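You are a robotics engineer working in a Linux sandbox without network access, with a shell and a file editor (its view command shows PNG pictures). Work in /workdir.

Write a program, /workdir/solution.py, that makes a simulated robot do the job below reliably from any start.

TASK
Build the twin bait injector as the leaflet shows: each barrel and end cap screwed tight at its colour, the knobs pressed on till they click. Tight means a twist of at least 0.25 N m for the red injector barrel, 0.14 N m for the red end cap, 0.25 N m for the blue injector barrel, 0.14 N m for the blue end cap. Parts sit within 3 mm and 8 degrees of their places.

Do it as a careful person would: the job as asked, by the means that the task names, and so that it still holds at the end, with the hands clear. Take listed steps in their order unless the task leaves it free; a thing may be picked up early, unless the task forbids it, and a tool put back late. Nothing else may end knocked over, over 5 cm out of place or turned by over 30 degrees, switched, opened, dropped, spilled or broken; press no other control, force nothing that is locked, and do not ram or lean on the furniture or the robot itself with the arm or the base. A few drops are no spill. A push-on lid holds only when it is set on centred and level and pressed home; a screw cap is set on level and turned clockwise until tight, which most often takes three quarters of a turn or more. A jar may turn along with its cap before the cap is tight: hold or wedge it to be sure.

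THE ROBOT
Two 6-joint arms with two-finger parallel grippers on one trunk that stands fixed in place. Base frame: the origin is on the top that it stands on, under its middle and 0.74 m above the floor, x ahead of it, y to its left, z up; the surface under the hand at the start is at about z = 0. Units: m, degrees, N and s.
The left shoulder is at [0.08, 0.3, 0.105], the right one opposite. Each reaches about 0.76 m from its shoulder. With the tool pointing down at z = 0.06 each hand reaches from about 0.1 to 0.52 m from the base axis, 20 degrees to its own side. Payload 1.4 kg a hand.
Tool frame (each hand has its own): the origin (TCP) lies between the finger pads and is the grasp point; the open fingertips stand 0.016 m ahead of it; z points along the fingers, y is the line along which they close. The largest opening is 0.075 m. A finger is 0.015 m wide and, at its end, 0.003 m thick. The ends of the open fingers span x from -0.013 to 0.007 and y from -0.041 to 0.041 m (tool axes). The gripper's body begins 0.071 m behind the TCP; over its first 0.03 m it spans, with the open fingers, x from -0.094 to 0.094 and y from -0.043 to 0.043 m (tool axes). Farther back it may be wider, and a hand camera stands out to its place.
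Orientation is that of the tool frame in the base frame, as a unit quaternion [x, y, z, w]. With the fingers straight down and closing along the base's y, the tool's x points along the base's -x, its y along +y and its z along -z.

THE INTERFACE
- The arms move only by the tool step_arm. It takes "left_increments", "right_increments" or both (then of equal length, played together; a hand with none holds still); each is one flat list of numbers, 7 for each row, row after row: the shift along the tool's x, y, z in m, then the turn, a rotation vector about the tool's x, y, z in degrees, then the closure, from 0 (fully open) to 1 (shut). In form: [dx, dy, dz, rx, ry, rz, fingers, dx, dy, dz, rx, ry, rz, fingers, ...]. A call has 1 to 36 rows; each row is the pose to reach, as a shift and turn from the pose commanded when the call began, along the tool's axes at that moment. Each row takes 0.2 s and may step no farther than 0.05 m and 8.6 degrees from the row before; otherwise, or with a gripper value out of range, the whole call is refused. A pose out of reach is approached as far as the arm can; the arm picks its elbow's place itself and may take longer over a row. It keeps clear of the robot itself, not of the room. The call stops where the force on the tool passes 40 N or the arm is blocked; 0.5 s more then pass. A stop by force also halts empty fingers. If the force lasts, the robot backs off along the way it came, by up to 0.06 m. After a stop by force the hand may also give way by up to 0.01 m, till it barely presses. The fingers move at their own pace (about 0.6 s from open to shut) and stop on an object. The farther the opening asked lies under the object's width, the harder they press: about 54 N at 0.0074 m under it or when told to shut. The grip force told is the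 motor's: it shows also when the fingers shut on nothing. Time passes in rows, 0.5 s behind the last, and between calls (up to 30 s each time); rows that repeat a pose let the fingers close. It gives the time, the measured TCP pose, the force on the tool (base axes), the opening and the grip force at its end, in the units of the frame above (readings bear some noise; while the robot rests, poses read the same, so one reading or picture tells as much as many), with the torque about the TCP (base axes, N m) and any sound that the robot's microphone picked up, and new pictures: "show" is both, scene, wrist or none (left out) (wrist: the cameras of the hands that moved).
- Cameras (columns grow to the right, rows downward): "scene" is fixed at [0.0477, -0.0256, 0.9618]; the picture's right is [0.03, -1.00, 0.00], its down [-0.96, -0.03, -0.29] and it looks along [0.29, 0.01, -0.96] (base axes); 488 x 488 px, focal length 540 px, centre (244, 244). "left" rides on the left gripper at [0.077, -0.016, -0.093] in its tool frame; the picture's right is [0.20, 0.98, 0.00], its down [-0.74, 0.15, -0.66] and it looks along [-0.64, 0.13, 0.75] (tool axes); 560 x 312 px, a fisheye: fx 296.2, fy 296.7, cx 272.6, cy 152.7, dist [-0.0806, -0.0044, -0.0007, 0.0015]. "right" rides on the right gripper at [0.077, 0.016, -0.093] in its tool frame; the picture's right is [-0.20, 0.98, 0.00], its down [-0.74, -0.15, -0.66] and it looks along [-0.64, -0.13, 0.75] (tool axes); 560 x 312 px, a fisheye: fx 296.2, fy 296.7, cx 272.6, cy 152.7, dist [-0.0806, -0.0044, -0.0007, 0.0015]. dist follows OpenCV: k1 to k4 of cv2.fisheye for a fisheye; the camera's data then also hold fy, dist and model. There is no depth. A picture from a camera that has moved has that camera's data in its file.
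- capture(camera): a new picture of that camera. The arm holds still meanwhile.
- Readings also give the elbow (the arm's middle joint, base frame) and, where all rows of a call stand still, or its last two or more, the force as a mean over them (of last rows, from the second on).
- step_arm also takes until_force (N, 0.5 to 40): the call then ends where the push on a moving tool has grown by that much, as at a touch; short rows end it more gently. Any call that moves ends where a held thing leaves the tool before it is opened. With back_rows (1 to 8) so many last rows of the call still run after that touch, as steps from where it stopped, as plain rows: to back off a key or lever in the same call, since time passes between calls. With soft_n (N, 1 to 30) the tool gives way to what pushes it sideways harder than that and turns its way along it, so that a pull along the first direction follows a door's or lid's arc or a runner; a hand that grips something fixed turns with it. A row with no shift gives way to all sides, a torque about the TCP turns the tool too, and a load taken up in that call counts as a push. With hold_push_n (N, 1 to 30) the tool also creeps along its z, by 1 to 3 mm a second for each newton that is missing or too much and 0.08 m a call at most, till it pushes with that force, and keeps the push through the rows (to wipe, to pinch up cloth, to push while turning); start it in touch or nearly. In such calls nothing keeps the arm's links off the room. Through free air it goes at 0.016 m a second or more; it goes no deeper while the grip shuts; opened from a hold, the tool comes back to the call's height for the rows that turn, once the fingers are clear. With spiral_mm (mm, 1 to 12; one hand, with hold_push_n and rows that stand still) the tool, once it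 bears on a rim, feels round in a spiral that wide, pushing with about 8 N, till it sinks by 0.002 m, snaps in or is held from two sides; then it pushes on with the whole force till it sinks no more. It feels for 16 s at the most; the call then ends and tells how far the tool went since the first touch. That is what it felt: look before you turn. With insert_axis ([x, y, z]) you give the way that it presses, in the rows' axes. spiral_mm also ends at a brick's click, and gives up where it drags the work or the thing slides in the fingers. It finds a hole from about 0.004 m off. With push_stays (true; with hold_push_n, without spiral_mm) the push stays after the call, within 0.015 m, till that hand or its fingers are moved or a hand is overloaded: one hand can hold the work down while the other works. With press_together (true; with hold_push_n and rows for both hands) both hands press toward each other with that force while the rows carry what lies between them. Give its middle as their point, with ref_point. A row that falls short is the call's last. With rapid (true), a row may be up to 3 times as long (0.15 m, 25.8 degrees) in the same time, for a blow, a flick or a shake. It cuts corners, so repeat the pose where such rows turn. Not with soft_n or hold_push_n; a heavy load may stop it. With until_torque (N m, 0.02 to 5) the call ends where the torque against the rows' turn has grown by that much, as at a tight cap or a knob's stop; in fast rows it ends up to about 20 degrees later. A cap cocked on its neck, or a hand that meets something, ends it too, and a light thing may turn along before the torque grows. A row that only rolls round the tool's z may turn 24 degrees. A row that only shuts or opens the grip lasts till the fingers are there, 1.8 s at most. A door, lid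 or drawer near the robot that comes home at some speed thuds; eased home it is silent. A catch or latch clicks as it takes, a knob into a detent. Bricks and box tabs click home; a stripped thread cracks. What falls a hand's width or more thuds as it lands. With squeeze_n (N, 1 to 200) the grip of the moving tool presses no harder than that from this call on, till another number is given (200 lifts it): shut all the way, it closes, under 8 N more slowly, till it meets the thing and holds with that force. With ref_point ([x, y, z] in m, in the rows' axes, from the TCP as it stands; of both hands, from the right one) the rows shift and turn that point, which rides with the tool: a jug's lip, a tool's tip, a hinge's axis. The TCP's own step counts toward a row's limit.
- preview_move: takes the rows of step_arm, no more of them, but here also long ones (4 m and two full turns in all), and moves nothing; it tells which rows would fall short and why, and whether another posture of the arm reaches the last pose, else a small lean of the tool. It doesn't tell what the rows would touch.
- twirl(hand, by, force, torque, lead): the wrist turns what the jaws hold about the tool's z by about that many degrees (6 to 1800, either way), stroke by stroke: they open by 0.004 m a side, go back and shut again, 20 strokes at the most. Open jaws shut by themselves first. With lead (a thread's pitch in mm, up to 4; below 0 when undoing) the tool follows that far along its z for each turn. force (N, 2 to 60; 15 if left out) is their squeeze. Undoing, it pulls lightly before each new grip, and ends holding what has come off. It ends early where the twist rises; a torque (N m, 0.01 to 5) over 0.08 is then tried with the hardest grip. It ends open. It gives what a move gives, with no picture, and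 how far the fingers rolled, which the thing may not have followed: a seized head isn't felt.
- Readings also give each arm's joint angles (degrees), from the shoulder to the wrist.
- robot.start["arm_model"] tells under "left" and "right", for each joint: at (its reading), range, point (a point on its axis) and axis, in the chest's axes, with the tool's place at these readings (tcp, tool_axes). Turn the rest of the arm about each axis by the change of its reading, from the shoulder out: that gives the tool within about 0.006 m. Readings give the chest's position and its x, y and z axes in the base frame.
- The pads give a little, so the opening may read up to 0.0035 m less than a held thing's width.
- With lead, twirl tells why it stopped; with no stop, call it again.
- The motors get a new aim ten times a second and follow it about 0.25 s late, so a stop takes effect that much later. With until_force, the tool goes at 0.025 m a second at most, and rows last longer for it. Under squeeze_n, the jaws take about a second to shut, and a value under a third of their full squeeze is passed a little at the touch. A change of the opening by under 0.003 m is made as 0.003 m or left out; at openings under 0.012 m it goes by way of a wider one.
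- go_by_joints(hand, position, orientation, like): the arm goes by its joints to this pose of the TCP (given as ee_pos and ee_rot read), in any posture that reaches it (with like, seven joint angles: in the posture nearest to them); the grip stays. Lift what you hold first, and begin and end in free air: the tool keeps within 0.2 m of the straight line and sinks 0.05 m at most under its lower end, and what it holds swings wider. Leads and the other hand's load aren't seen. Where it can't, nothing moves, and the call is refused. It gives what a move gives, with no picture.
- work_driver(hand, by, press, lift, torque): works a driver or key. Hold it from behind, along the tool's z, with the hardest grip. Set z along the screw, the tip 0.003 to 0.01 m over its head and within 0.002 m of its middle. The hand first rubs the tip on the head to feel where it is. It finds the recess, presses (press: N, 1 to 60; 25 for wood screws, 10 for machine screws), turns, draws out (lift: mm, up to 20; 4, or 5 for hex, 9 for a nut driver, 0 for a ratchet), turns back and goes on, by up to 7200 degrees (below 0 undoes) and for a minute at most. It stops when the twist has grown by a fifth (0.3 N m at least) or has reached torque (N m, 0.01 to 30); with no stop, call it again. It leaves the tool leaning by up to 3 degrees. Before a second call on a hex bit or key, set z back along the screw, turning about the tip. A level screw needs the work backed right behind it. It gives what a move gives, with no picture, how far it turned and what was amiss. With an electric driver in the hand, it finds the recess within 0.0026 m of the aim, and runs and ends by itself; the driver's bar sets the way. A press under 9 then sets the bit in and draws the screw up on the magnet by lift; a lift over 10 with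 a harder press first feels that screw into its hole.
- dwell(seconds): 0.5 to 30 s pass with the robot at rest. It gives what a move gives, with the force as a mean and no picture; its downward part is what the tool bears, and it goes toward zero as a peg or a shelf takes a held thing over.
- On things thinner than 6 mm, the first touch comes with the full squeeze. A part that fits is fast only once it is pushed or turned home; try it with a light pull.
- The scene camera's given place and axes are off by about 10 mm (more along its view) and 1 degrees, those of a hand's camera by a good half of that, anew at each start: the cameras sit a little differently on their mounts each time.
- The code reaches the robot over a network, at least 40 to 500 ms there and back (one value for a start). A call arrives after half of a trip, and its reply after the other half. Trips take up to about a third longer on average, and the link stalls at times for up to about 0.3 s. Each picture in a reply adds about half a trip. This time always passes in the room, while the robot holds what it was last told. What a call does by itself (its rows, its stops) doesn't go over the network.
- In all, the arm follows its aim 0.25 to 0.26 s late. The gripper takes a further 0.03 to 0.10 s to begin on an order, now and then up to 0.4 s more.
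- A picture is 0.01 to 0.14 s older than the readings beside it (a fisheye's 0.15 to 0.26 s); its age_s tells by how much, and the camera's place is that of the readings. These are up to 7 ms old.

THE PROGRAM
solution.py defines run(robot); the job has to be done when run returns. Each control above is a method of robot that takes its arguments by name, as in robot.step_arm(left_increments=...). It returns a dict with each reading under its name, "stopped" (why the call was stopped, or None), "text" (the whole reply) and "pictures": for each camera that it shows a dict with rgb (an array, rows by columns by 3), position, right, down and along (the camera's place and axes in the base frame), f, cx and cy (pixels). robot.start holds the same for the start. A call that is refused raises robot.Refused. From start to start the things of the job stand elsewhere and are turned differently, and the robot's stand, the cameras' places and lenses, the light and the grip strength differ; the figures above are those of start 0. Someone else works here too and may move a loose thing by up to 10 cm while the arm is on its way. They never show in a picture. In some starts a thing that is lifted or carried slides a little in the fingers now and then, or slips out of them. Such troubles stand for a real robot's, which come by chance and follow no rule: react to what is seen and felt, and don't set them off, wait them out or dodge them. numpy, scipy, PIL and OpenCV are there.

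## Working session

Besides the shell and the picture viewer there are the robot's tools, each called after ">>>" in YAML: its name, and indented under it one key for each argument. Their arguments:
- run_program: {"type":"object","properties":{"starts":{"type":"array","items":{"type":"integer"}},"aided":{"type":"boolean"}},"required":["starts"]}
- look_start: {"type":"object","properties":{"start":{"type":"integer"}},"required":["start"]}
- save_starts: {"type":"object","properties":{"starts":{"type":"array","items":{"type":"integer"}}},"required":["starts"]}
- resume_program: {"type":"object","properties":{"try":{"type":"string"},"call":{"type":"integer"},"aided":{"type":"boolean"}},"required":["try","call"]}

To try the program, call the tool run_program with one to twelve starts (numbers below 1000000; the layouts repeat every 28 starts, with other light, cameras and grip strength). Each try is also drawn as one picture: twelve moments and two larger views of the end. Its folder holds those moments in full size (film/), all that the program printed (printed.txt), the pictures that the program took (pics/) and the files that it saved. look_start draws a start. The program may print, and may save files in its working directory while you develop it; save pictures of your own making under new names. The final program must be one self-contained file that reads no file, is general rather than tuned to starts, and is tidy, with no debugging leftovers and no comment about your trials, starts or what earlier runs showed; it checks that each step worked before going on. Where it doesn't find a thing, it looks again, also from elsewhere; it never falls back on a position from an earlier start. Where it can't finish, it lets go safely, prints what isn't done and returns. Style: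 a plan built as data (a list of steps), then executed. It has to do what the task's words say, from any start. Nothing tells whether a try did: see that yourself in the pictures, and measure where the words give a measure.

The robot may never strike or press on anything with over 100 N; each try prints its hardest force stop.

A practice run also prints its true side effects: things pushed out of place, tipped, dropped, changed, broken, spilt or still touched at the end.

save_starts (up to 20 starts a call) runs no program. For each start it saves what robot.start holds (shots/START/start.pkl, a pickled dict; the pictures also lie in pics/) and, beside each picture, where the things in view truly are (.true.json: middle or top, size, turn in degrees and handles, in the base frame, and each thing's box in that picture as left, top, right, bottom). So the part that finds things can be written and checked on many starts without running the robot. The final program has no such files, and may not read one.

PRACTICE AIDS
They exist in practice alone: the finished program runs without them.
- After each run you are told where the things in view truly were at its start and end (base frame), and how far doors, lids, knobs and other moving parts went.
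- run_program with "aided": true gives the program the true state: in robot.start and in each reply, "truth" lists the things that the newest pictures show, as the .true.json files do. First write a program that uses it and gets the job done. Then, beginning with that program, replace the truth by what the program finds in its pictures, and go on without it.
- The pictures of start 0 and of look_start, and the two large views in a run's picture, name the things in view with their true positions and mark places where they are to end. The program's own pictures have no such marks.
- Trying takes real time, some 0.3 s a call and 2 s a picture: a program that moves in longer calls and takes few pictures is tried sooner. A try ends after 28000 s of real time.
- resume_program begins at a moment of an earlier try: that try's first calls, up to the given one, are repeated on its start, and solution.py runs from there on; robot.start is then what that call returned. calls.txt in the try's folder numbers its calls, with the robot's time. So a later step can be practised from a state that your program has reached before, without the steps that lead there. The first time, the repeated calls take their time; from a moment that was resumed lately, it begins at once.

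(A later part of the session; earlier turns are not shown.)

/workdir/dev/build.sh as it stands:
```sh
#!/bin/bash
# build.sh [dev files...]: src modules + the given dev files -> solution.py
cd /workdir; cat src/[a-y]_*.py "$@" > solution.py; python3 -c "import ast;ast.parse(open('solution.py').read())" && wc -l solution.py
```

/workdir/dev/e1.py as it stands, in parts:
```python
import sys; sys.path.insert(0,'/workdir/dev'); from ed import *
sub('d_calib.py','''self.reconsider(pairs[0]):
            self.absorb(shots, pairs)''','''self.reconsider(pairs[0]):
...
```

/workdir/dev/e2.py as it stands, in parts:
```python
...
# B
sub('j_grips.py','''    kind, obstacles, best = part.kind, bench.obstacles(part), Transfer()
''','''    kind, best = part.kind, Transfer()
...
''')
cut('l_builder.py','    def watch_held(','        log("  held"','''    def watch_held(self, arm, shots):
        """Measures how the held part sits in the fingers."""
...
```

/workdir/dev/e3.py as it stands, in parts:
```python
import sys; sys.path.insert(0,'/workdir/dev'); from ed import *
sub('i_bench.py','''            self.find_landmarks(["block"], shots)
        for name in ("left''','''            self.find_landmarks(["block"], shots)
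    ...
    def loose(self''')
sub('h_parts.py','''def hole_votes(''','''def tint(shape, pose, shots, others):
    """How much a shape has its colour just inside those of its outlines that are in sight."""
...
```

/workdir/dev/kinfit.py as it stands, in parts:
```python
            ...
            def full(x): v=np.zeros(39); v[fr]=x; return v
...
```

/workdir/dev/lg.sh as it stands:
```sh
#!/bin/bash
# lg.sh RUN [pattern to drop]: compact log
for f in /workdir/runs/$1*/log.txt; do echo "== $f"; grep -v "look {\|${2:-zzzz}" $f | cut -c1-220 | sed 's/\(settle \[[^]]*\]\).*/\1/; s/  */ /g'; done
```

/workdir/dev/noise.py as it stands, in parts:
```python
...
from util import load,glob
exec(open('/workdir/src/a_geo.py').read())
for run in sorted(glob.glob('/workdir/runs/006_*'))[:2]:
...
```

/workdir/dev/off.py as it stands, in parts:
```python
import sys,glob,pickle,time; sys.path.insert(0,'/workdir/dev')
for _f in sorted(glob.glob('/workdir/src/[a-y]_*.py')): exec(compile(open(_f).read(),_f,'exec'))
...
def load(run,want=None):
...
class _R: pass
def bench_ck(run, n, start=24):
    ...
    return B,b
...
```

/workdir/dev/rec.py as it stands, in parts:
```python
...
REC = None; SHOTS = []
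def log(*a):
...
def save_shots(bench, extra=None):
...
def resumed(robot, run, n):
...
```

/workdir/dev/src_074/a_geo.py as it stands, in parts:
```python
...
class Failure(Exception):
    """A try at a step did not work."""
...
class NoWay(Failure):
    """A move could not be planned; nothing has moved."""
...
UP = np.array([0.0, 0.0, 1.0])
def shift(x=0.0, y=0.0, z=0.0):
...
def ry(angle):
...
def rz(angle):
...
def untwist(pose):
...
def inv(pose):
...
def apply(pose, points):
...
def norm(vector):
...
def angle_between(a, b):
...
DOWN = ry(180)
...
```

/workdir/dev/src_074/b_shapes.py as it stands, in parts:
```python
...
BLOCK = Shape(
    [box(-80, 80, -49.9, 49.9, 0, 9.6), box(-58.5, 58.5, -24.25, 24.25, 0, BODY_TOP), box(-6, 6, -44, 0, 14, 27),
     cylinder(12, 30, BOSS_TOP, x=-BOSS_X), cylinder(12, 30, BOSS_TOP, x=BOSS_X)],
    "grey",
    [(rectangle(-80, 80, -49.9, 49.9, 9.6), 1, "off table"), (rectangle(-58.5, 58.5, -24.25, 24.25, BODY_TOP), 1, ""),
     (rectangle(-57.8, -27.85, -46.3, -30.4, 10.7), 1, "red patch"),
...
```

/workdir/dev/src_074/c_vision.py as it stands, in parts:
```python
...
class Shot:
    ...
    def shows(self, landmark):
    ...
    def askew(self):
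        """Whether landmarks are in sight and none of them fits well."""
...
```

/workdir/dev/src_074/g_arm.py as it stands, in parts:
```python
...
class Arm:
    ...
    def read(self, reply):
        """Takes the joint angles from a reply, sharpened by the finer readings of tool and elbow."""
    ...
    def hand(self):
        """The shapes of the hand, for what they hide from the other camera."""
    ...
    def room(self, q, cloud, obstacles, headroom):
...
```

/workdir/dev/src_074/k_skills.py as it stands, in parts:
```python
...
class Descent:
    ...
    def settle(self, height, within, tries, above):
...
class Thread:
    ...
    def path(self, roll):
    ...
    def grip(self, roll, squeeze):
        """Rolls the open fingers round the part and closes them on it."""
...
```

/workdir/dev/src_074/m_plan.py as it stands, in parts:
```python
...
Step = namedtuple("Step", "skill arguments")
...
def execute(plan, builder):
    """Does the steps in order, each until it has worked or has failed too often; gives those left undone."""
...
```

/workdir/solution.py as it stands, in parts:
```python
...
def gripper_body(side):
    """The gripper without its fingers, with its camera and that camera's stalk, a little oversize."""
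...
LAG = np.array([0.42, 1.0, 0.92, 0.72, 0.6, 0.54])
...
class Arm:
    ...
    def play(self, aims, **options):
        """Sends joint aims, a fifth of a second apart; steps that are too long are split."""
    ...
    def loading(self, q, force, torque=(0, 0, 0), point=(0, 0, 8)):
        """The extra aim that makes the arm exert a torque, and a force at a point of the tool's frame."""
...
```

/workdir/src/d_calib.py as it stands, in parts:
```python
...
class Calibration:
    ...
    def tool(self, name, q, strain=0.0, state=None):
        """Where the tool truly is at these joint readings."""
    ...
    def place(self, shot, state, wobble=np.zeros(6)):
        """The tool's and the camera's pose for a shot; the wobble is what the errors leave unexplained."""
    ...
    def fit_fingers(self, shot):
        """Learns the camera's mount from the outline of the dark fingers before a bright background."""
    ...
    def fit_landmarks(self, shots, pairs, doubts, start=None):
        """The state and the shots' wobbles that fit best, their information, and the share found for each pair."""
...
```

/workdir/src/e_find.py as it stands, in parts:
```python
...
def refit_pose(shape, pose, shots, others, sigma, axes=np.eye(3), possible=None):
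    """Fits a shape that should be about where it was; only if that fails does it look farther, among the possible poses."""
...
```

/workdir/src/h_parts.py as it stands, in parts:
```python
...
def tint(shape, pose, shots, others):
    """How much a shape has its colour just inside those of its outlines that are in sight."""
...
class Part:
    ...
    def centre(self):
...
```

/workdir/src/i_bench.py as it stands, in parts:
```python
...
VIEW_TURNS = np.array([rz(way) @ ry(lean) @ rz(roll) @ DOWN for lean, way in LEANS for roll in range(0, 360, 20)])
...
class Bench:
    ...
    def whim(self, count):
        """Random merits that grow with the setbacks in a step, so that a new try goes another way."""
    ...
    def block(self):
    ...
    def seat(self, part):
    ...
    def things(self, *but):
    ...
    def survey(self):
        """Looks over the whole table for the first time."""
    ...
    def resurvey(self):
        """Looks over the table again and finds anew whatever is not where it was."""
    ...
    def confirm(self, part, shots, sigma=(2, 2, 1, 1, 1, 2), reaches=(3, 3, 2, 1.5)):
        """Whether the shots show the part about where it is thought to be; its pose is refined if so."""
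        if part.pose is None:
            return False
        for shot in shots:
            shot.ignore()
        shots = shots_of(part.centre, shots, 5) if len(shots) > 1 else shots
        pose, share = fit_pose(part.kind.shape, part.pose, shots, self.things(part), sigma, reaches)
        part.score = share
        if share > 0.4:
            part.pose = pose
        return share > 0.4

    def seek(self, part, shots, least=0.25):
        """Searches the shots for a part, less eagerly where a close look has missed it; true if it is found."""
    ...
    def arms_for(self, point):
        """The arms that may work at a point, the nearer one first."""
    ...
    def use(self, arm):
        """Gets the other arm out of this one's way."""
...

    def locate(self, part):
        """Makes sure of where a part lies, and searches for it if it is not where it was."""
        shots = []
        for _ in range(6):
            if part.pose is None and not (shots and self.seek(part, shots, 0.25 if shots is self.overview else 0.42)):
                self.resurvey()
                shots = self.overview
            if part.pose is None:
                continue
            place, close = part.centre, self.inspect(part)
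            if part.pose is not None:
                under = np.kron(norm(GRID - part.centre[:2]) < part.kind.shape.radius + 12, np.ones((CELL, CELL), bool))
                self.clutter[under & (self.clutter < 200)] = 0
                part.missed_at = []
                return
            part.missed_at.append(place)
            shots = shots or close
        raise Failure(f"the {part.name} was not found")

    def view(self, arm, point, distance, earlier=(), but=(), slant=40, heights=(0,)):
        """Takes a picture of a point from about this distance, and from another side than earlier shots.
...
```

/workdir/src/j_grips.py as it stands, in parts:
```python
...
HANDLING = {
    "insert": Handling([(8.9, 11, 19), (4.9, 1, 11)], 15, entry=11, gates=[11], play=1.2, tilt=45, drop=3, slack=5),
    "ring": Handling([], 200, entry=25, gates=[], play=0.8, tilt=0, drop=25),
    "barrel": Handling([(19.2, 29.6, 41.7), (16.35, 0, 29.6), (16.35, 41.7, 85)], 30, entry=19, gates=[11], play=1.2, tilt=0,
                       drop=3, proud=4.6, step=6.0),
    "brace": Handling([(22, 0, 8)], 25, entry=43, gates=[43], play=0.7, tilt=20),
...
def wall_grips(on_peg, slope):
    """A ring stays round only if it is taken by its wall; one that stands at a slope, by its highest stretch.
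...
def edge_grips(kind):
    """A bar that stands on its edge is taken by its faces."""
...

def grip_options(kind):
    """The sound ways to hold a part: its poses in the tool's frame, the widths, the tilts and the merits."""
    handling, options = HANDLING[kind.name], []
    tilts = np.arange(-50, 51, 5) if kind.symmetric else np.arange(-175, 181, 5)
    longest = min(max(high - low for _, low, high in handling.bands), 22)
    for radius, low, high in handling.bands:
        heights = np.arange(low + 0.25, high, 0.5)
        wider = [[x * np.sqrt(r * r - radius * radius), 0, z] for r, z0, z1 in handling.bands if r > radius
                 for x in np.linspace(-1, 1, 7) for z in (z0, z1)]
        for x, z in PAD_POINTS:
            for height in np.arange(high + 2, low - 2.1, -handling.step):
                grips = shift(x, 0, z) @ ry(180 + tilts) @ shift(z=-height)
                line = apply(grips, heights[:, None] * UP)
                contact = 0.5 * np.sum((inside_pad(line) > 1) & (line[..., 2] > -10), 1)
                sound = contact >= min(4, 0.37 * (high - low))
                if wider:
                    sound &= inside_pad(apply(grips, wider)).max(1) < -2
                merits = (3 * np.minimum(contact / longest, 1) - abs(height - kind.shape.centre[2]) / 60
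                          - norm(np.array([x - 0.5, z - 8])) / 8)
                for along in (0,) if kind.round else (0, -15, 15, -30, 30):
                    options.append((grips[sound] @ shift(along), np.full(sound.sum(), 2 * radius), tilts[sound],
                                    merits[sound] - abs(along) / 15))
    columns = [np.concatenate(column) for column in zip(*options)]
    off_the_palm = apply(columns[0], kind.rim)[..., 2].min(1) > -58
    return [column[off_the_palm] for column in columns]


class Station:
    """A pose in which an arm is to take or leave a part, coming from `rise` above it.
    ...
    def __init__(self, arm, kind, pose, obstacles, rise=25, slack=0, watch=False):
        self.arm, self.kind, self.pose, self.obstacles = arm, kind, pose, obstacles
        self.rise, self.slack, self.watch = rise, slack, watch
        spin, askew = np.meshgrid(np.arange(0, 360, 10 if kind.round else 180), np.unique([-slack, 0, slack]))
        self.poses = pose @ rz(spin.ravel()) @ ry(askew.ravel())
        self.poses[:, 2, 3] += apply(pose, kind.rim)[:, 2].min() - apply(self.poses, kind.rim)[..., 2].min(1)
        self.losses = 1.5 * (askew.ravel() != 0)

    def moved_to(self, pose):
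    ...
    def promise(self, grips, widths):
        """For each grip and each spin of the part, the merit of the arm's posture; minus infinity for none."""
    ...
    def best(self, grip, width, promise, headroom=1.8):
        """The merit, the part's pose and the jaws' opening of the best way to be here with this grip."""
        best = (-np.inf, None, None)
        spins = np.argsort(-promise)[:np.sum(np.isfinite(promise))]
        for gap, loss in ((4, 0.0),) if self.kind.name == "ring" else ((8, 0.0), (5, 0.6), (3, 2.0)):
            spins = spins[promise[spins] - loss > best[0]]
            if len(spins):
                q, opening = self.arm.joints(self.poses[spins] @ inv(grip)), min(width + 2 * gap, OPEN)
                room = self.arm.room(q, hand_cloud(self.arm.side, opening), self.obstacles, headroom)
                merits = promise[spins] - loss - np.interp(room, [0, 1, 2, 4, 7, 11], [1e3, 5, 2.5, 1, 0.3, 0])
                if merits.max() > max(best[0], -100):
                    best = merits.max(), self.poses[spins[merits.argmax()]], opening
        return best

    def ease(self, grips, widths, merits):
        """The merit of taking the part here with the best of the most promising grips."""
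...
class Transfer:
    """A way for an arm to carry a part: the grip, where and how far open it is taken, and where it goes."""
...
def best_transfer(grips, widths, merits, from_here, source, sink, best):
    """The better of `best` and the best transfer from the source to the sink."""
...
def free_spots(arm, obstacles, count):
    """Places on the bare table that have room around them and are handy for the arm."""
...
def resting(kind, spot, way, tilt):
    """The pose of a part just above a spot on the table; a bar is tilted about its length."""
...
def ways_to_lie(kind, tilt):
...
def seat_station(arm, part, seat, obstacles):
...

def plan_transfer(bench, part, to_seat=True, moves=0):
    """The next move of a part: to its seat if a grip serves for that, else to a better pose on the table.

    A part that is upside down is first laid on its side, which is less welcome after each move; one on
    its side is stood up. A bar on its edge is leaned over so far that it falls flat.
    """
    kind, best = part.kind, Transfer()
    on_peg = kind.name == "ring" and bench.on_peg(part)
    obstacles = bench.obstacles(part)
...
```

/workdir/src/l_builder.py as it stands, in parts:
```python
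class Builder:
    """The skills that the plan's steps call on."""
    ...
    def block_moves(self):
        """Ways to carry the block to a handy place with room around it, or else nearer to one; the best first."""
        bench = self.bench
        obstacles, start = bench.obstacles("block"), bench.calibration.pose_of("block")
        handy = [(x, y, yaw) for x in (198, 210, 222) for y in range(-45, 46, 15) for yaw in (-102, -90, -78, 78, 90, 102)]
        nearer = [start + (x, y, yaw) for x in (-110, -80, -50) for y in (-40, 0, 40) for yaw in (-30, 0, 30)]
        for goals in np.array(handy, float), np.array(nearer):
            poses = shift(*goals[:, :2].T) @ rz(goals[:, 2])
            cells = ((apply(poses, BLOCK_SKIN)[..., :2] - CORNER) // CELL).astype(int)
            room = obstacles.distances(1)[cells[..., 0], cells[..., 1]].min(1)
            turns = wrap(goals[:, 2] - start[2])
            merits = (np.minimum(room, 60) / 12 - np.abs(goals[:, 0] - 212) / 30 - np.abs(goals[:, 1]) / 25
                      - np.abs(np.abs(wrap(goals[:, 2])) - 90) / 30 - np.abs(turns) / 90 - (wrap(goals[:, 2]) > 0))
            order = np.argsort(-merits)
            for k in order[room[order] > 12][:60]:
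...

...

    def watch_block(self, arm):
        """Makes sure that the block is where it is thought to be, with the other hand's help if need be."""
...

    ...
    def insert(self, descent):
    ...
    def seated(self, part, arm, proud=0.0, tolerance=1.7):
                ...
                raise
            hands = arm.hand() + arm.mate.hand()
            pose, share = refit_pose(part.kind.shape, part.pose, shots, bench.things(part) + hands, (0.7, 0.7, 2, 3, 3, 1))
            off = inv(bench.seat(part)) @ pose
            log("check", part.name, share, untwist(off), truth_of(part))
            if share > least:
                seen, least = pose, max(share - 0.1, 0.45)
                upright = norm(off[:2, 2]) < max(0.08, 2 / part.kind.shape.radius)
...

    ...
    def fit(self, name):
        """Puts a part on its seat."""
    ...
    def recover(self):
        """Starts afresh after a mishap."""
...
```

```bash
cd /workdir; grep -h -B1 "make room" runs/07[14]*/log.txt | grep inspect | awk '{print $5,$6,$7}' | sort | uniq -c; cat > dev/e4.py <<'E'
import sys; sys.path.insert(0,'/workdir/dev'); from ed import *
# D
sub('l_builder.py','''            hands = arm.hand() + arm.mate.hand()
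            pose, share = refit_pose(part.kind.shape, part.pose, shots, bench.things(part) + hands, (0.7, 0.7, 2, 3, 3, 1))
''','''            others = bench.things(part) + arm.hand() + arm.mate.hand()

            def coloured(pose):
                return tint(part.kind.shape, pose, shots, others) > 0.15

            pose, share = refit_pose(part.kind.shape, part.pose, shots, others, (0.7, 0.7, 2, 3, 3, 1), possible=coloured)
''')
sub('l_builder.py','            if share > least:\n','            if share > least and coloured(pose):\n')
# locate
cut('i_bench.py','    def locate(self','            if part.pose is None:\n                continue','''    def round_the_block(self):
        """Pictures of the block from several sides with each hand."""
        shots = []
        for arm in self.arms.values():
            own = []
            for slant in (50, 55, 35):
                with suppress(NoWay):
                    own.append(self.view(self.use(arm), apply(self.block, BLOCK.centre), 170, own, ["block"], slant))
            if not any(shot.shows("block") for shot in own):
                raise Failure("the block is not where it was")
            shots += own
        return shots

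    def locate(self, part):
        """Makes sure of where a part lies, and searches for it if it is not where it was.

        One that was lost at the block is sought from close by there too.
        """
        shots, at_block = [], part.brought
        for _ in range(6):
            if part.pose is None and not (shots and self.seek(part, shots, 0.17 if shots is self.overview else 0.42)):
                if at_block:
                    shots, at_block = self.round_the_block(), False
                    self.seek(part, shots, 0.3)
                else:
                    self.resurvey()
                    shots = self.overview
''')
cut('l_builder.py','        bench = self.bench\n        for arm in bench.arms.values():\n            shots = []','    def watch_block','''        self.bench.round_the_block()

''')
# E
sub('j_grips.py','''def grip_options(kind):''','''def rough_grips(kind, pose):
    """The last resort for a small part: from straight above, across whichever way there is room."""
    yaw, aside, gap = (grid.ravel() for grid in np.meshgrid(np.arange(0, 180, 15), (0, -3, 3), (2, 4.5)))
    tools = shift(*apply(pose, kind.shape.centre)[:2], apply(pose, kind.rim)[:, 2].min() + 15.7 + gap) @ rz(yaw) @ DOWN
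    tools = tools @ shift(aside)
    across = apply(inv(tools) @ pose, kind.rim)[..., 1]
    grips = shift(y=-(across.max(1) + across.min(1)) / 2) @ inv(tools) @ pose
    return (np.concatenate([grips, rz(180) @ grips]), np.tile(np.ptp(across, axis=1), 2), np.full(2 * len(yaw), 180),
            np.tile(-np.abs(aside) / 3 - gap / 4, 2))


def grip_options(kind):''')
sub('j_grips.py','''        self.losses = 1.5 * (askew.ravel() != 0)
''','''        self.losses, self.answers = 1.5 * (askew.ravel() != 0), {}
''')
sub('j_grips.py','''        best = (-np.inf, None, None)
        spins =''','''        best, question = (-np.inf, None, None), (grip.tobytes(), width)
        if question in self.answers:
            return self.answers[question]
        spins =''')
sub('j_grips.py','''self.poses[spins[merits.argmax()]], opening
        return best''','''self.poses[spins[merits.argmax()]], opening
        self.answers[question] = best
        return best''')
cut('j_grips.py','def plan_transfer(',None,'''def ways_to_take(part, on_peg, moves, desperate):
    """Sets of grips for a part as it lies, each with the tilts that it may be laid down at and their losses.

    A part that is upside down is first laid on its side, which is less welcome after each move; one on
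    its side is stood up. A bar on its edge is leaned over so far that it falls flat.
    """
    kind, slope = part.kind, angle_between(part.pose[:3, 2], UP)
    if kind.name == "ring":
        slope *= slope > 26
        yield wall_grips(on_peg, slope), [(slope, 5)]
    elif not kind.round:
        yield (edge_grips(kind), [(52, 5)]) if slope > 55 else (grip_options(kind), [(0, 5)])
    else:
        relay = [(kind.rests[-1], 9)] if kind.name == "insert" and slope > kind.rests[-1] + 10 else []
        yield grip_options(kind), [(0, 5), *relay, (90, 13 + 3 * moves)]
        if desperate and kind.name in ("insert", "knob"):
            yield rough_grips(kind, part.pose), [(slope, 5)]


def plan_transfer(bench, part, to_seat=True, moves=0):
    """The next move of a part: to its seat if a grip serves for that, else to a better pose on the table."""
    kind, best = part.kind, Transfer()
    on_peg = kind.name == "ring" and bench.on_peg(part)
    obstacles = bench.obstacles(part)
    part.pose = shift(z=max(0.3 - apply(part.pose, kind.rim)[:, 2].min(), 0)) @ part.pose
    for (grips, widths, tilts, merits), rests in ways_to_take(part, on_peg, moves, to_seat and moves + bench.setbacks > 0):
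        sources = [Station(arm, kind, part.pose, obstacles) for arm in bench.arms_for(part.centre)]
        sources = [(source, source.promise(grips, widths) - 1.5 * rank + bench.whim(len(source.poses)))
                   for rank, source in enumerate(sources)]
        fitting = np.where(np.abs(tilts) <= HANDLING[kind.name].tilt, merits - np.abs(tilts) / 25, -np.inf)
        for source, from_here in sources if to_seat else ():
            sink = seat_station(source.arm, part, bench.seat(part), obstacles)
            best = best_transfer(grips, widths, fitting, from_here, source, sink, best)
        for tilt, loss in rests:
            next_grips = (np.abs(np.abs(tilts) - (tilt - 38)) < 9) & (tilt > 0 and not kind.symmetric)
            for source, from_here in sources if best.merit < 2 - loss else ():
                for spot, way in product(free_spots(source.arm, obstacles, 3), ways_to_lie(kind, tilt)):
                    there = (source.arm, kind, resting(kind, spot, way, tilt), obstacles)
                    sink = Station(*there, slack=15 if tilt == 90 else HANDLING[kind.name].slack)
                    onward = Station(*there).ease(*(column[next_grips] for column in (grips, widths, merits))) if next_grips.any() else 0
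                    best = best_transfer(grips, widths, merits + onward - loss, from_here, source, sink, best)
        if best.arm:
            return best
    raise NoWay(f"no grip was found for the {part.name}")
''')
E
python3 dev/e4.py; cat > dev/t1.py <<'E'
exec(open('/workdir/dev/off.py').read())
B,b=bench_ck('074_start162',210)
p=b.parts['ring at blue']
for pos in ((278.5,-231.4,20.6),(279.5,-230,20.6)):
    p.pose=shift(*pos)
    try: t=plan_transfer(b,p); print(t.merit,t.sink.watch)
    except NoWay as e: print(e)
B,b=bench_ck('074_start145',76)
p=b.parts['insert at red']
for pos,tilt,h in (((224.5,101.5,13.9),65.7,151),((224.1,103.2,13.9),63.7,149),((224.3,98.5,14),64.5,153.5),((220,114,13.9),66,-120),((207,101,13.9),66,90),((207,117,13.9),66,-90)):
  for m in (0,1):
    p.pose=shift(*pos)@rz(h)@ry(tilt); t0=time.time()
    try: t=plan_transfer(b,p,moves=m); print(pos,m,t.arm.name,round(t.merit,1),t.sink.watch,t.width,t.opening,untwist(t.start@inv(t.grip)),t.sink.pose[:3,3],round(time.time()-t0)); break
    except NoWay as e: print(pos,m,e,round(time.time()-t0))
E
python3 dev/t1.py
```

```text
      2 insert at red
      8 ring at blue
1.7609144917089303 True
1.8049883380079241 True
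(224.5, 101.5, 13.9) 0 no grip was found for the insert at red 11
(224.5, 101.5, 13.9) 1 right -11.3 False 22.648211266657952 38.64821126665795 [ 214.7   107.03   30.56 -116.62  125.33    3.76] [ 315.91 -452.09    4.52] 12
(224.1, 103.2, 13.9) 0 no grip was found for the insert at red 15
(224.1, 103.2, 13.9) 1 right -9.7 False 22.564320853792474 38.56432085379247 [ 214.47  109.02   30.68 -116.33  125.71    3.25] [ 348.01 -363.99    4.42] 17
(224.3, 98.5, 14) 0 no grip was found for the insert at red 5
(224.3, 98.5, 14) 1 no grip was found for the insert at red 5
(220, 114, 13.9) 0 no grip was found for the insert at red 4
(220, 114, 13.9) 1 right -10.6 False 19.421662361255812 35.42166236125581 [ 213.25  109.52   27.92 -127.28  127.28    0.  ] [ 360.1  -364.1     4.54] 5
(207, 101, 13.9) 0 left -2.1 True 17.8 33.8 [ 207.    124.12   28.79  103.45 -103.45   38.68] [206.93  74.28  40.8 ] 1
(207, 117, 13.9) 0 left -14.9 False 17.8 33.8 [207.   114.96  28.28 101.5  101.5  -41.01] [323.32 107.32   9.42] 6
```

```bash
cd /workdir; cat > dev/x7.py <<'E'
def run(robot):
    B, b = resumed(robot, '074_start145', 76); REC.n = 157
    for a in b.arms.values(): a.aim, a.tracked = a.q.copy(), False
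    p = b.parts['insert at red']; p.brought = p.handled = True; p.pose = None
    try:
        B.recover()
        log('undone', execute([Step("fit", ("insert at red",))], B))
    finally: save_shots(b)
E
dev/build.sh dev/rec.py dev/x7.py
```

```text
2900 solution.py
```

>>> resume_program:
  try: "074_start145"
  call: 157

```text
start 145: the program ran to its end; ended at 828 s after 182 calls; force stops 0; side effects: none; picture: runs/075_start145/film.png
truly, at the start (base frame, m): blending block middle [0.39, 0.124, 0.024], turned -84.0 degrees; nozzle insert middle [0.401, 0.348, 0.021], turned 122.0 degrees; seal ring middle [0.303, 0.361, 0.023], turned -87.0 degrees; plunger rod middle [0.429, 0.291, 0.067], turned -87.0 degrees; barrel brace middle [0.248, 0.321, 0.024], turned -87.0 degrees; nozzle insert middle [0.348, -0.183, 0.022], turned 177.0 degrees; seal ring middle [0.281, -0.194, 0.023], turned -97.0 degrees; plunger rod middle [0.412, -0.133, 0.067], turned -97.0 degrees; link bar middle [0.229, -0.149, 0.024], turned -97.0 degrees; red injector barrel middle [0.411, 0.43, 0.023], turned 42.0 degrees; red end cap middle [0.364, 0.364, 0.02], turned -87.0 degrees; push knob middle [0.293, 0.19, 0.012], turned 122.0 degrees; blue injector barrel middle [0.403, -0.208, 0.055], turned -97.0 degrees; blue end cap middle [0.347, -0.264, 0.008], turned -11.0 degrees; push knob middle [0.347, -0.044, 0.011], turned -76.0 degrees; injector parts board middle [0.34, 0.325, 0.012], turned -87.0 degrees
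truly, at the end (base frame, m): blending block middle [0.202, 0.036, 0.024], turned -91.0 degrees; nozzle insert middle [0.202, 0.07, 0.048], turned 176.0 degrees; seal ring middle [0.302, 0.359, 0.024], turned -87.0 degrees; plunger rod middle [0.324, 0.108, 0.055], turned -127.0 degrees; barrel brace middle [0.248, 0.321, 0.024], turned -87.0 degrees; nozzle insert middle [0.348, -0.183, 0.022], turned 177.0 degrees; seal ring middle [0.281, -0.194, 0.023], turned -97.0 degrees; link bar middle [0.229, -0.149, 0.024], turned -97.0 degrees; red injector barrel middle [0.411, 0.43, 0.023], turned 42.0 degrees; red end cap middle [0.362, 0.365, 0.02], turned -89.0 degrees; push knob middle [0.293, 0.19, 0.012], turned 122.0 degrees; blue injector barrel middle [0.403, -0.208, 0.055], turned -97.0 degrees; blue end cap middle [0.347, -0.264, 0.008], turned -11.0 degrees; push knob middle [0.347, -0.044, 0.011], turned -76.0 degrees; injector parts board middle [0.34, 0.325, 0.012], turned -87.0 degrees; blue t-shirt middle [0.354, 0.587, 0.03], its own corners (two of the hem, then the upper outer ends) [[0.388, 0.7, 0.003], [0.296, 0.592, 0.002], [0.311, 0.579, 0.014], [0.429, 0.626, 0.001]], the middle of its top edge [0.325, 0.524, 0.005], 19% lying open
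fit insert at red: the insert at red is not seen in the fingers
```

```bash
cd /workdir; dev/lg.sh 075 "guides\|settle\|reconsider" | cut -c1-150
```

```text
== /workdir/runs/075_start145/log.txt
 201 470 9 seek insert at red 0.33 [208.6 101.73 18.38]
 201 470 10 STEP fit insert at red
 205 481 12 check insert at red 0.18 [-0.21 0.57 -1.97 -0.39 -2.53 -0.01] 
 208 489 15 check insert at red 0.24 [-1.04 0.52 -0.42 0.9 -3.02 -0.01] 
 213 503 18 inspect insert at red 2 0.54 0.34 [226.26 101.65 14.17] 69.09 150.63
 215 510 20 inspect insert at red 3 0.35 0.26 [217.08 118.65 15.94] 87.89 -94.32
 217 516 23 inspect insert at red 4 0.57 0.38 [226.15 102.03 13.74] 66.8 151.8
 217 516 36 make room rod at red 0.4
 221 540 38 inspect rod at red 2 0.73 0.3 [433.96 295.49 12.58] 0.17 120.12
 223 550 40 take rod at red 0.76 [ 0. -0. -0.] [-1.04 0.76 0.18]
 228 564 40 gripped 10.9 23.1 11.8 [-0.24 0. -0.44 0. 0.17 0. ]
 230 567 40 held 0.76 [ 1.49 -0.1 -0.03 0.19 -0.77 -0. ]
 233 572 41 held 0.75 [-0.2 0.24 -0.43 -0.02 0.16 -0. ]
 241 592 44 inspect insert at red 2 0.48 0.33 [226.06 101.43 14.96] 70.39 150.4
 243 600 47 inspect insert at red 3 0.51 0.29 [225.86 101.8 13.42] 65.19 150.59
 245 608 50 inspect insert at red 4 0.56 0.29 [226.08 101.81 13.55] 65.59 152.21
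 245 608 64 plan insert at red right -9.75 False [ 315.92 -452.08 4.52] [ 7.01 -9. 16.62 -61.15 -101.34 -39.4 ]
 248 633 65 take insert at red 0.53 [-0.21 -0.85 0.46] [-0.59 0.87 -0.07]
 253 646 65 gripped 21.1 13.0 22.63 [ 5.95 7.07 4.38 51.61 -17.83 -35.24]
 255 649 66 held 0.29 [ 0.65 0.47 -0.98 0.18 -12.34 0.01]
 255 649 66 TROUBLE fit insert at red Failure('the insert at red is not seen in the fingers') 
 260 661 67 held 0.41 [ 6.67 2.62 4.96 3.75 -3.7 0.07]
 305 747 72 STEP fit insert at red
 309 759 74 inspect insert at red 2 0.44 0.44 [ 322.21 -455.49 -1.51] 5.93 62.19
 311 764 75 inspect insert at red 3 0.74 0.44 [ 314.6 -458.23 4.63] 65.78 26.84
 311 764 76 plan insert at red right -3.99 True [206.66 74.68 40.8 ] [ 11.43 0. 24.02 -0. -140. -0. ]
 313 770 76 take insert at red 0.77 [-0.38 -0.33 1.08] [-0.39 0.72 0.01]
 318 783 76 gripped 17.0 14.5 17.8 [ 0.41 0. -0.59 0. 0.07 0. ]
 320 786 77 held 0.77 [-0.74 -0.48 0.1 0.02 -0.66 -0. ]
 325 798 79 held 0.75 [-0.45 0.42 1.25 0.08 2.08 -0.01]
 329 804 82 held 0.7 [-1.33 -0.49 0.41 1.52 -1.51 0.31]
 333 818 82 dipped 11 -5.6 [ 0.94 -0.79 -0.83 0.35 0.91 -0.52]
 334 820 82 lowered -1.66 [ 1.12 -0.34 -0.98 0. 0.53 -0.19]
 338 824 83 check insert at red 0.67 [-0.78 0.62 -0.64 0.72 2.1 0.21] 
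 339 828 83 CHECKPOINT 339 fit insert at red 195
 339 828 83 undone []
```

```bash
cd /workdir; cat > dev/final.py <<'E'
# src modules -> tidy solution.py (no logging), with a check for unused names
import ast, glob, re, sys
text = ''.join(open(f).read() for f in sorted(glob.glob('/workdir/src/[a-y]_*.py')))
lines, drop = text.split('\n'), set()
for node in ast.walk(ast.parse(text)):
    call = isinstance(node, ast.Expr) and isinstance(node.value, ast.Call) and getattr(node.value.func, 'id', '') in ('log', 'checkpoint')
    score = isinstance(node, ast.Assign) and isinstance(node.targets[0], ast.Attribute) and node.targets[0].attr == 'score'
    if call or score:
        drop |= set(range(node.lineno - 1, node.end_lineno))
text = '\n'.join(l for k, l in enumerate(lines) if k not in drop)
tree = ast.parse(text)
open(sys.argv[1] if len(sys.argv) > 1 else '/workdir/solution.py', 'w').write(text)
loads = [n.id for n in ast.walk(tree) if isinstance(n, ast.Name) and isinstance(n.ctx, ast.Load)]
attrs = [n.attr for n in ast.walk(tree) if isinstance(n, ast.Attribute) and isinstance(n.ctx, ast.Load)]
strings = [n.value for n in ast.walk(tree) if isinstance(n, ast.Constant) and isinstance(n.value, str)]
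for n in tree.body:
    names = ([n.name] if isinstance(n, (ast.FunctionDef, ast.ClassDef)) else [a.asname or a.name for a in n.names] if isinstance(n, (ast.Import, ast.ImportFrom))
             else [t.id for x in getattr(n, 'targets', []) for t in ast.walk(x) if isinstance(t, ast.Name)])
    for name in names:
        if name not in loads and name != 'run': print('unused global', name)
    if isinstance(n, ast.ClassDef):
        for m in n.body:
            for name in [m.name] if isinstance(m, ast.FunctionDef) else [t.id for x in getattr(m, 'targets', []) for t in ast.walk(x) if isinstance(t, ast.Name)]:
                if not name.startswith('__') and name not in attrs + strings + loads: print('unused member', n.name, name)
for name in {n.attr for n in ast.walk(tree) if isinstance(n, ast.Attribute) and isinstance(n.ctx, ast.Store)} - set(attrs): print('unused attribute', name)
for f in ast.walk(tree):
    if isinstance(f, ast.FunctionDef):
        stored = {n.id for n in ast.walk(f) if isinstance(n, ast.Name) and isinstance(n.ctx, ast.Store)} | {a.arg for a in f.args.args}
        used = {n.id for n in ast.walk(f) if isinstance(n, ast.Name) and isinstance(n.ctx, ast.Load)}
        if stored - used - {'_', 'self'}: print('unused local', f.name, stored - used - {'_', 'self'})
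import builtins
defined = set(dir(builtins)) | {n.id for n in ast.walk(tree) if isinstance(n, ast.Name) and isinstance(n.ctx, ast.Store)} | {n.name for n in ast.walk(tree) if isinstance(n, (ast.FunctionDef, ast.ClassDef, ast.ExceptHandler))} | {n.arg for n in ast.walk(tree) if isinstance(n, ast.arg)} | {a.asname or a.name for n in ast.walk(tree) if isinstance(n, (ast.Import, ast.ImportFrom)) for a in n.names}
print('undefined', set(loads) - defined, 'lines', len(text.split('\n')), 'longest', max(map(len, text.split('\n'))), 'over 130:', sum(len(l) > 130 for l in text.split('\n')))
print([l for l in text.split('\n') if re.search(r'truth|open\(|pickle|trial|debug|TODO|start \d', l)])
E
python3 dev/final.py /tmp/sol.py; sed -n 1,202p /tmp/sol.py | head -75; grep -n "#" /tmp/sol.py | grep -v -- "-----"
```

```text
undefined set() lines 2774 longest 142 over 130: 13
[]
"""Builds the twin bait injector with two arms, guided by the two hand cameras.

Lengths are in millimetres, angles in degrees, poses are 4 x 4 matrices.
"""
from collections import Counter, namedtuple
from contextlib import suppress
from itertools import islice, product

import cv2
import numpy as np
from scipy.spatial import ConvexHull
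from scipy.spatial.transform import Rotation


class Failure(Exception):
    """A try at a step did not work."""


class Slip(Failure):
    """A held thing has left the fingers, if only for a moment."""


class Resistance(Failure):
    """A turning move was stopped by the torque against it."""


class NoWay(Failure):
    """A move could not be planned; nothing has moved."""


# ---------------------------------------------------------------- poses

UP = np.array([0.0, 0.0, 1.0])


def shift(x=0.0, y=0.0, z=0.0):
    x, y, z = np.broadcast_arrays(x, y, z)
    pose = np.tile(np.eye(4), x.shape + (1, 1))
    pose[..., 0, 3], pose[..., 1, 3], pose[..., 2, 3] = x, y, z
    return pose


def turn(axis, angle):
    angle = np.radians(angle)
    pose = np.tile(np.eye(4), np.shape(angle) + (1, 1))
    i, j = (axis + 1) % 3, (axis + 2) % 3
    pose[..., i, i] = pose[..., j, j] = np.cos(angle)
    pose[..., j, i], pose[..., i, j] = np.sin(angle), -np.sin(angle)
    return pose


def rx(angle):
    return turn(0, angle)


def ry(angle):
    return turn(1, angle)


def rz(angle):
    return turn(2, angle)


def frame(axes, origin):
    pose = np.eye(4)
    pose[:3, :3], pose[:3, 3] = axes, origin
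    return pose


def twist(vector):
    """The pose with this shift and rotation vector."""
    vector = np.asarray(vector, float)
    flat = vector.reshape(-1, 6)
    pose = shift(*flat[:, :3].T)
    pose[:, :3, :3] = Rotation.from_rotvec(np.radians(flat[:, 3:])).as_matrix()
345:# The finger on the tool's +y side with the jaws shut: its outline as the camera sees it, and its two halves.
```

```bash
cd /workdir; sed -n 70,125p src/k_skills.py; awk 'length>130 {print FILENAME": "FNR": "length}' /tmp/sol.py
```

```text
        return shift(*place) @ rz(heading(place - [60, 300 * self.arm.side, 0]))

    @property
    def roll(self):
        return -heading(-(inv(self.axis) @ self.arm.tool)[:3, 0])

    def tools(self, rolls):
        return self.axis @ rz(-np.asarray(rolls)) @ shift(self.aside, 0, self.height) @ DOWN

    def path(self, roll):
        return self.arm.joints(self.tools(np.linspace(self.roll, roll, int(abs(roll - self.roll) / 7.2) + 3)[1:]))

    def release(self):
        self.arm.jaws(self.width + 11)
        self.arm.retrack()

    def grip(self, roll, squeeze):
        """Rolls the open fingers round the part and closes them on it."""
        arm, self.aside = self.arm, 0.0
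        arm.follow(self.path(roll), rest=3)
        self.bench.calibration.loosen("block", (0.5, 0.5, 0.4))
        self.bench.look(arm)
        if norm(arm.tool[:3, 3] - self.tools(roll)[:3, 3]) > 1.5:
            arm.settle(self.tools(roll), 1.0, 3)
        arm.jaws(0, squeeze)
        if not -4 < arm.width - self.width < 2:
            raise Failure(f"the {self.part.name} was not gripped for turning")
        self.aside = (rz(self.roll) @ inv(self.axis) @ arm.tool)[0, 3]

    def stroke(self):
        """Turns the part as far as the hand can; false if the twist rises first."""
        try:
            self.arm.follow(self.path(self.roll + 2.5), rest=1, force=-2 * UP)
            self.arm.follow(self.path(self.last), rest=0, force=-2 * UP, until_torque=0.13)
        except (Resistance, Slip):
            return False
        return True

    def tighten(self, twist):
        """Leans on the part and strains the wrist to well over this twist; true if the part withstands it."""
        arm, borne = self.arm, []
        for share in (1.2, 1.8) + (2.4,) * 6:
            here, ahead = arm.joints(self.tools(self.roll + np.array([0, 5])))
            with suppress(Slip):
                arm.play([here + np.clip((ahead - here) / 0.15, -1, 1) * LAG + arm.loading(here, -10 * UP, -share * twist * UP)] * 3)
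            if not arm.tracked:
                break
            borne.append((arm.q[5] - arm.aim[5] - LAG[5]) * STIFFNESS[5] / twist)
            log("   tighten", share, borne[-1], self.roll, arm.reply[arm.name + "_ft_torque"], arm.reply["text"].split("chest axes")[1][62:])
            if sum(np.array(borne) > 1.7) >= 2:
                break
        return sum(np.array(borne) > 1.35) >= 2
/tmp/sol.py: 134: 142
/tmp/sol.py: 787: 136
/tmp/sol.py: 1494: 136
/tmp/sol.py: 1498: 137
/tmp/sol.py: 1502: 136
/tmp/sol.py: 1513: 136
/tmp/sol.py: 1614: 132
/tmp/sol.py: 1678: 131
/tmp/sol.py: 1821: 132
/tmp/sol.py: 1860: 131
/tmp/sol.py: 2109: 137
/tmp/sol.py: 2227: 133
/tmp/sol.py: 2686: 132
```

```bash
cd /workdir; for n in 134 787 1494 1498 1502 1513 1614 1678 1821 1860 2109 2227 2686; do sed -n ${n}p /tmp/sol.py; done
```

```text
                       ((82, 18, -109, 16), (-46, 0, -150, 32), (-8, 31, -4, 15), (-4, 45, -48, 14), (-11, 43, -65, 21), (-72, 42, -65, 22))])
        unknowns, _, (share,) = max((self.fit_landmarks([shot], [pair], covariance, start) for start in starts), key=lambda fit: fit[2])
                  Part(f"{colour} cap", f"{colour} cap", side, shift(x, 0, 113.4), guides=[[f"rod at {colour}"], [f"{colour} barrel"]]),
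              Part("link", "link", "right", shift(z=149.2), shift(0, -92, 20), [["rod at red", "rod at blue"], ["red cap", "blue cap"]])]
                  Part(f"knob at {colour}", "knob", side, shift(x, 0, 157.2), guides=[[f"rod at {colour}"], [f"{colour} cap", "link"]])]
HIGH_SURVEY = np.array([[0, 5, 90, 80, 40, -80], [-8, 5, 88, 85, 45, -90], [-15, -25, 115, 85, 40, -110], [-45, -30, 115, 80, 30, -110],
        yaws = {name: calibration.pose_of(name)[2] + np.arange(-60, 61, 6) if self.surveyed else range(0, 360, 6) for name in names}
        """Finds the parts that are not yet fitted: where they were, in their holders or anywhere; then what else is in the way."""
        turns, aside, farther = (grid.ravel() for grid in np.meshgrid(np.arange(len(VIEW_TURNS)), (0, -25, 25), (1, 1.2, 1.5, 1.9)))
HAND_CORNERS = {side: np.vstack([solid[ConvexHull(solid).vertices][::1 if len(solid) < 30 else 6] for solid in gripper_body(side)])
                    onward = Station(*there).ease(*(column[next_grips] for column in (grips, widths, merits))) if next_grips.any() else 0
                arm.play([here + np.clip((ahead - here) / 0.15, -1, 1) * LAG + arm.loading(here, -10 * UP, -share * twist * UP)] * 3)
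        for arm in sorted(bench.arms.values(), key=lambda arm: (arm.held is not None, -norm(arm.tool[:3, 3] - bench.block[:3, 3]))):
```

```bash
cd /workdir; cat > dev/e5.py <<'E'
import sys; sys.path.insert(0,'/workdir/dev'); from ed import *
sub('a_geo.py','(-4, 45, -48, 14), (-11, 43','(-4, 45, -48, 14),\n                        (-11, 43')
sub('d_calib.py','''        unknowns, _, (share,) = max((self.fit_landmarks([shot], [pair], covariance, start) for start in starts), key=lambda fit: fit[2])
''','''        fits = [self.fit_landmarks([shot], [pair], covariance, start) for start in starts]
        unknowns, _, (share,) = max(fits, key=lambda fit: fit[2])
''')
sub('h_parts.py','shift(x, 0, 113.4), guides=','shift(x, 0, 113.4),\n                       guides=')
sub('h_parts.py','shift(0, -92, 20), [["rod at red"','shift(0, -92, 20),\n                   [["rod at red"')
sub('h_parts.py','shift(x, 0, 157.2), guides=','shift(x, 0, 157.2),\n                       guides=')
cut('i_bench.py','HIGH_SURVEY =','LEANS =','''HIGH_SURVEY = np.array([[0, 5, 90, 80, 40, -80], [-8, 5, 88, 85, 45, -90], [-15, -25, 115, 85, 40, -110],
                        [-45, -30, 115, 80, 30, -110], [-25, -25, 98, 70, 0, 0], [-10, -15, 110, 55, -40, 90],
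                        [10, -30, 115, 80, -30, 110], [10, -15, 110, 75, -40, 100], [20, 0, 95, 75, -50, 60]], float)
''')
sub('i_bench.py','''if self.surveyed else range(0, 360, 6) for name in names}''','''if self.surveyed else range(0, 360, 6)
                for name in names}''')
sub('i_bench.py','''"""Finds the parts that are not yet fitted: where they were, in their holders or anywhere; then what else is in the way."""''','''"""Finds the loose parts, where they were, in their holders or anywhere, and then what else is in the way."""''')
sub('i_bench.py','''        turns, aside, farther = (grid.ravel() for grid in np.meshgrid(np.arange(len(VIEW_TURNS)), (0, -25, 25), (1, 1.2, 1.5, 1.9)))
''','''        choices = np.meshgrid(np.arange(len(VIEW_TURNS)), (0, -25, 25), (1, 1.2, 1.5, 1.9))
        turns, aside, farther = (grid.ravel() for grid in choices)
''')
sub('j_grips.py','''else 6] for solid in gripper_body(side)])
                for side in (1, -1)}''','''else 6]
                                 for solid in gripper_body(side)]) for side in (1, -1)}''')
sub('j_grips.py','''            next_grips = (np.abs(np.abs(tilts) - (tilt - 38)) < 9) & (tilt > 0 and not kind.symmetric)
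''','''            later = (np.abs(np.abs(tilts) - (tilt - 38)) < 9) & (tilt > 0 and not kind.symmetric)
''')
sub('j_grips.py','''ease(*(column[next_grips] for column in (grips, widths, merits))) if next_grips.any() else 0''','''ease(grips[later], widths[later], merits[later]) if later.any() else 0''')
sub('k_skills.py','''            with suppress(Slip):
                arm.play([here + np.clip((ahead - here) / 0.15, -1, 1) * LAG + arm.loading(here, -10 * UP, -share * twist * UP)] * 3)
''','''            strain = np.clip((ahead - here) / 0.15, -1, 1) * LAG + arm.loading(here, -10 * UP, -share * twist * UP)
            with suppress(Slip):
                arm.play([here + strain] * 3)
''')
sub('l_builder.py','''        bench = self.bench
        for arm in sorted(bench.arms.values(), key=lambda arm: (arm.held is not None, -norm(arm.tool[:3, 3] - bench.block[:3, 3]))):''','''        bench, work = self.bench, self.bench.block[:3, 3]
        for arm in sorted(bench.arms.values(), key=lambda arm: (arm.held is not None, -norm(arm.tool[:3, 3] - work))):''')
E
python3 dev/e5.py; python3 dev/final.py; cat > dev/t4.py <<'E'
# offline survey with the final file on recorded shots
import os,sys; os.environ['OMP_NUM_THREADS']=os.environ['OPENBLAS_NUM_THREADS']='1'
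exec(open('/workdir/dev/off.py').read())
exec(compile(open('/workdir/solution.py').read(),'solution.py','exec'))
run=sys.argv[1]
r=_R(); r.start=pickle.load(open('/workdir/shots/24/start.pkl','rb')); b=Builder(r).bench
cal,S,D=load(run,lambda n:n<=50)
for s in S[:2]: b.calibration.fit_fingers(s)
for s in S[2:]: s.settle(*b.calibration.place(s,b.calibration.state))
b.sweep=lambda arm:[s for s in S[2:] if s.name==arm.name]
b.survey(); print(b.calibration.state[-9:].round(),{k:None if p.pose is None else p.centre.round().tolist() for k,p in b.parts.items()})
n=int(sys.argv[2]); ck=int(sys.argv[3])
B,b=bench_ck(run,ck); cal,S,D=load(run,lambda k:n-39<k<=n); print(len(S), b.calibration.state[-9:].round())
b.surveyed=True; b.park=lambda arm:None; b.sweep=lambda arm:[s for s in S if s.name==arm.name]
b.resurvey(); print(b.calibration.state[-9:].round(),{k:None if p.pose is None else p.centre.round().tolist() for k,p in b.parts.items()})
E
python3 dev/t4.py 074_start162 350 210 & python3 dev/t4.py 074_start145 374 76 > v/o2.txt; wait; cat v/o2.txt
```

```text
undefined set() lines 2782 longest 129 over 130: 0
[]
[ 426.   44.  112.  353.  286.  271.  309. -186.  279.] {'red barrel': [544.0, 261.0, 16.0], 'red cap': [380.0, 272.0, 20.0], 'ring at red': [318.0, 323.0, 23.0], 'rod at red': [443.0, 249.0, 67.0], 'blue barrel': [433.0, -228.0, 29.0], 'blue cap': [341.0, -219.0, 19.0], 'ring at blue': [280.0, -229.0, 24.0], 'rod at blue': [390.0, -134.0, 67.0], 'brace': [261.0, 284.0, 25.0], 'link': [217.0, -201.0, 24.0], 'insert at red': [463.0, 379.0, 8.0], 'knob at red': [317.0, 186.0, 11.0], 'insert at blue': [467.0, -132.0, 9.0], 'knob at blue': [328.0, -172.0, 24.0]}
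18 [ 208.   29.   90.  354.  267.  271.  306. -182.  279.]
[ 208.   29.   89.  357.  284.  270.  304. -185.  278.] {'red barrel': [547.0, 258.0, 18.0], 'red cap': [383.0, 270.0, 20.0], 'ring at red': [208.0, -6.0, 35.0], 'rod at red': [445.0, 246.0, 67.0], 'blue barrel': [423.0, -226.0, 30.0], 'blue cap': [352.0, -329.0, 8.0], 'ring at blue': [280.0, -229.0, 24.0], 'rod at blue': [318.0, -440.0, 54.0], 'brace': [264.0, 283.0, 24.0], 'link': [267.0, -377.0, 4.0], 'insert at red': [208.0, -6.0, 47.0], 'knob at red': [319.0, 184.0, 11.0], 'insert at blue': [208.0, 63.0, 47.0], 'knob at blue': [242.0, -488.0, 7.0]}
[ 394.  131.  277.  340.  332.  273.  328. -155.  264.] {'red barrel': [411.0, 438.0, 22.0], 'red cap': [364.0, 372.0, 20.0], 'ring at red': [303.0, 369.0, 23.0], 'rod at red': [431.0, 300.0, 68.0], 'blue barrel': [413.0, -203.0, 54.0], 'blue cap': [357.0, -259.0, 8.0], 'ring at blue': [289.0, -189.0, 23.0], 'rod at blue': [420.0, -126.0, 67.0], 'brace': [248.0, 327.0, 24.0], 'link': [236.0, -145.0, 24.0], 'insert at red': [402.0, 356.0, 21.0], 'knob at red': [296.0, 196.0, 12.0], 'insert at blue': [359.0, -178.0, 24.0], 'knob at blue': [354.0, -38.0, 11.0]}
18 [ 207.   40.  -90.  342.  325.  274.  328. -155.  264.]
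[ 206.   40.  -91.  344.  328.  273.  328. -155.  264.] {'red barrel': [415.0, 435.0, 21.0], 'red cap': [367.0, 369.0, 19.0], 'ring at red': [304.0, 369.0, 21.0], 'rod at red': [320.0, -445.0, 55.0], 'blue barrel': [412.0, -203.0, 54.0], 'blue cap': [356.0, -260.0, 7.0], 'ring at blue': [289.0, -189.0, 23.0], 'rod at blue': [327.0, 124.0, 56.0], 'brace': [252.0, 324.0, 24.0], 'link': [236.0, -145.0, 24.0], 'insert at red': [216.0, 108.0, 21.0], 'knob at red': [298.0, 194.0, 11.0], 'insert at blue': [358.0, -177.0, 23.0], 'knob at blue': [353.0, -39.0, 13.0]}
```

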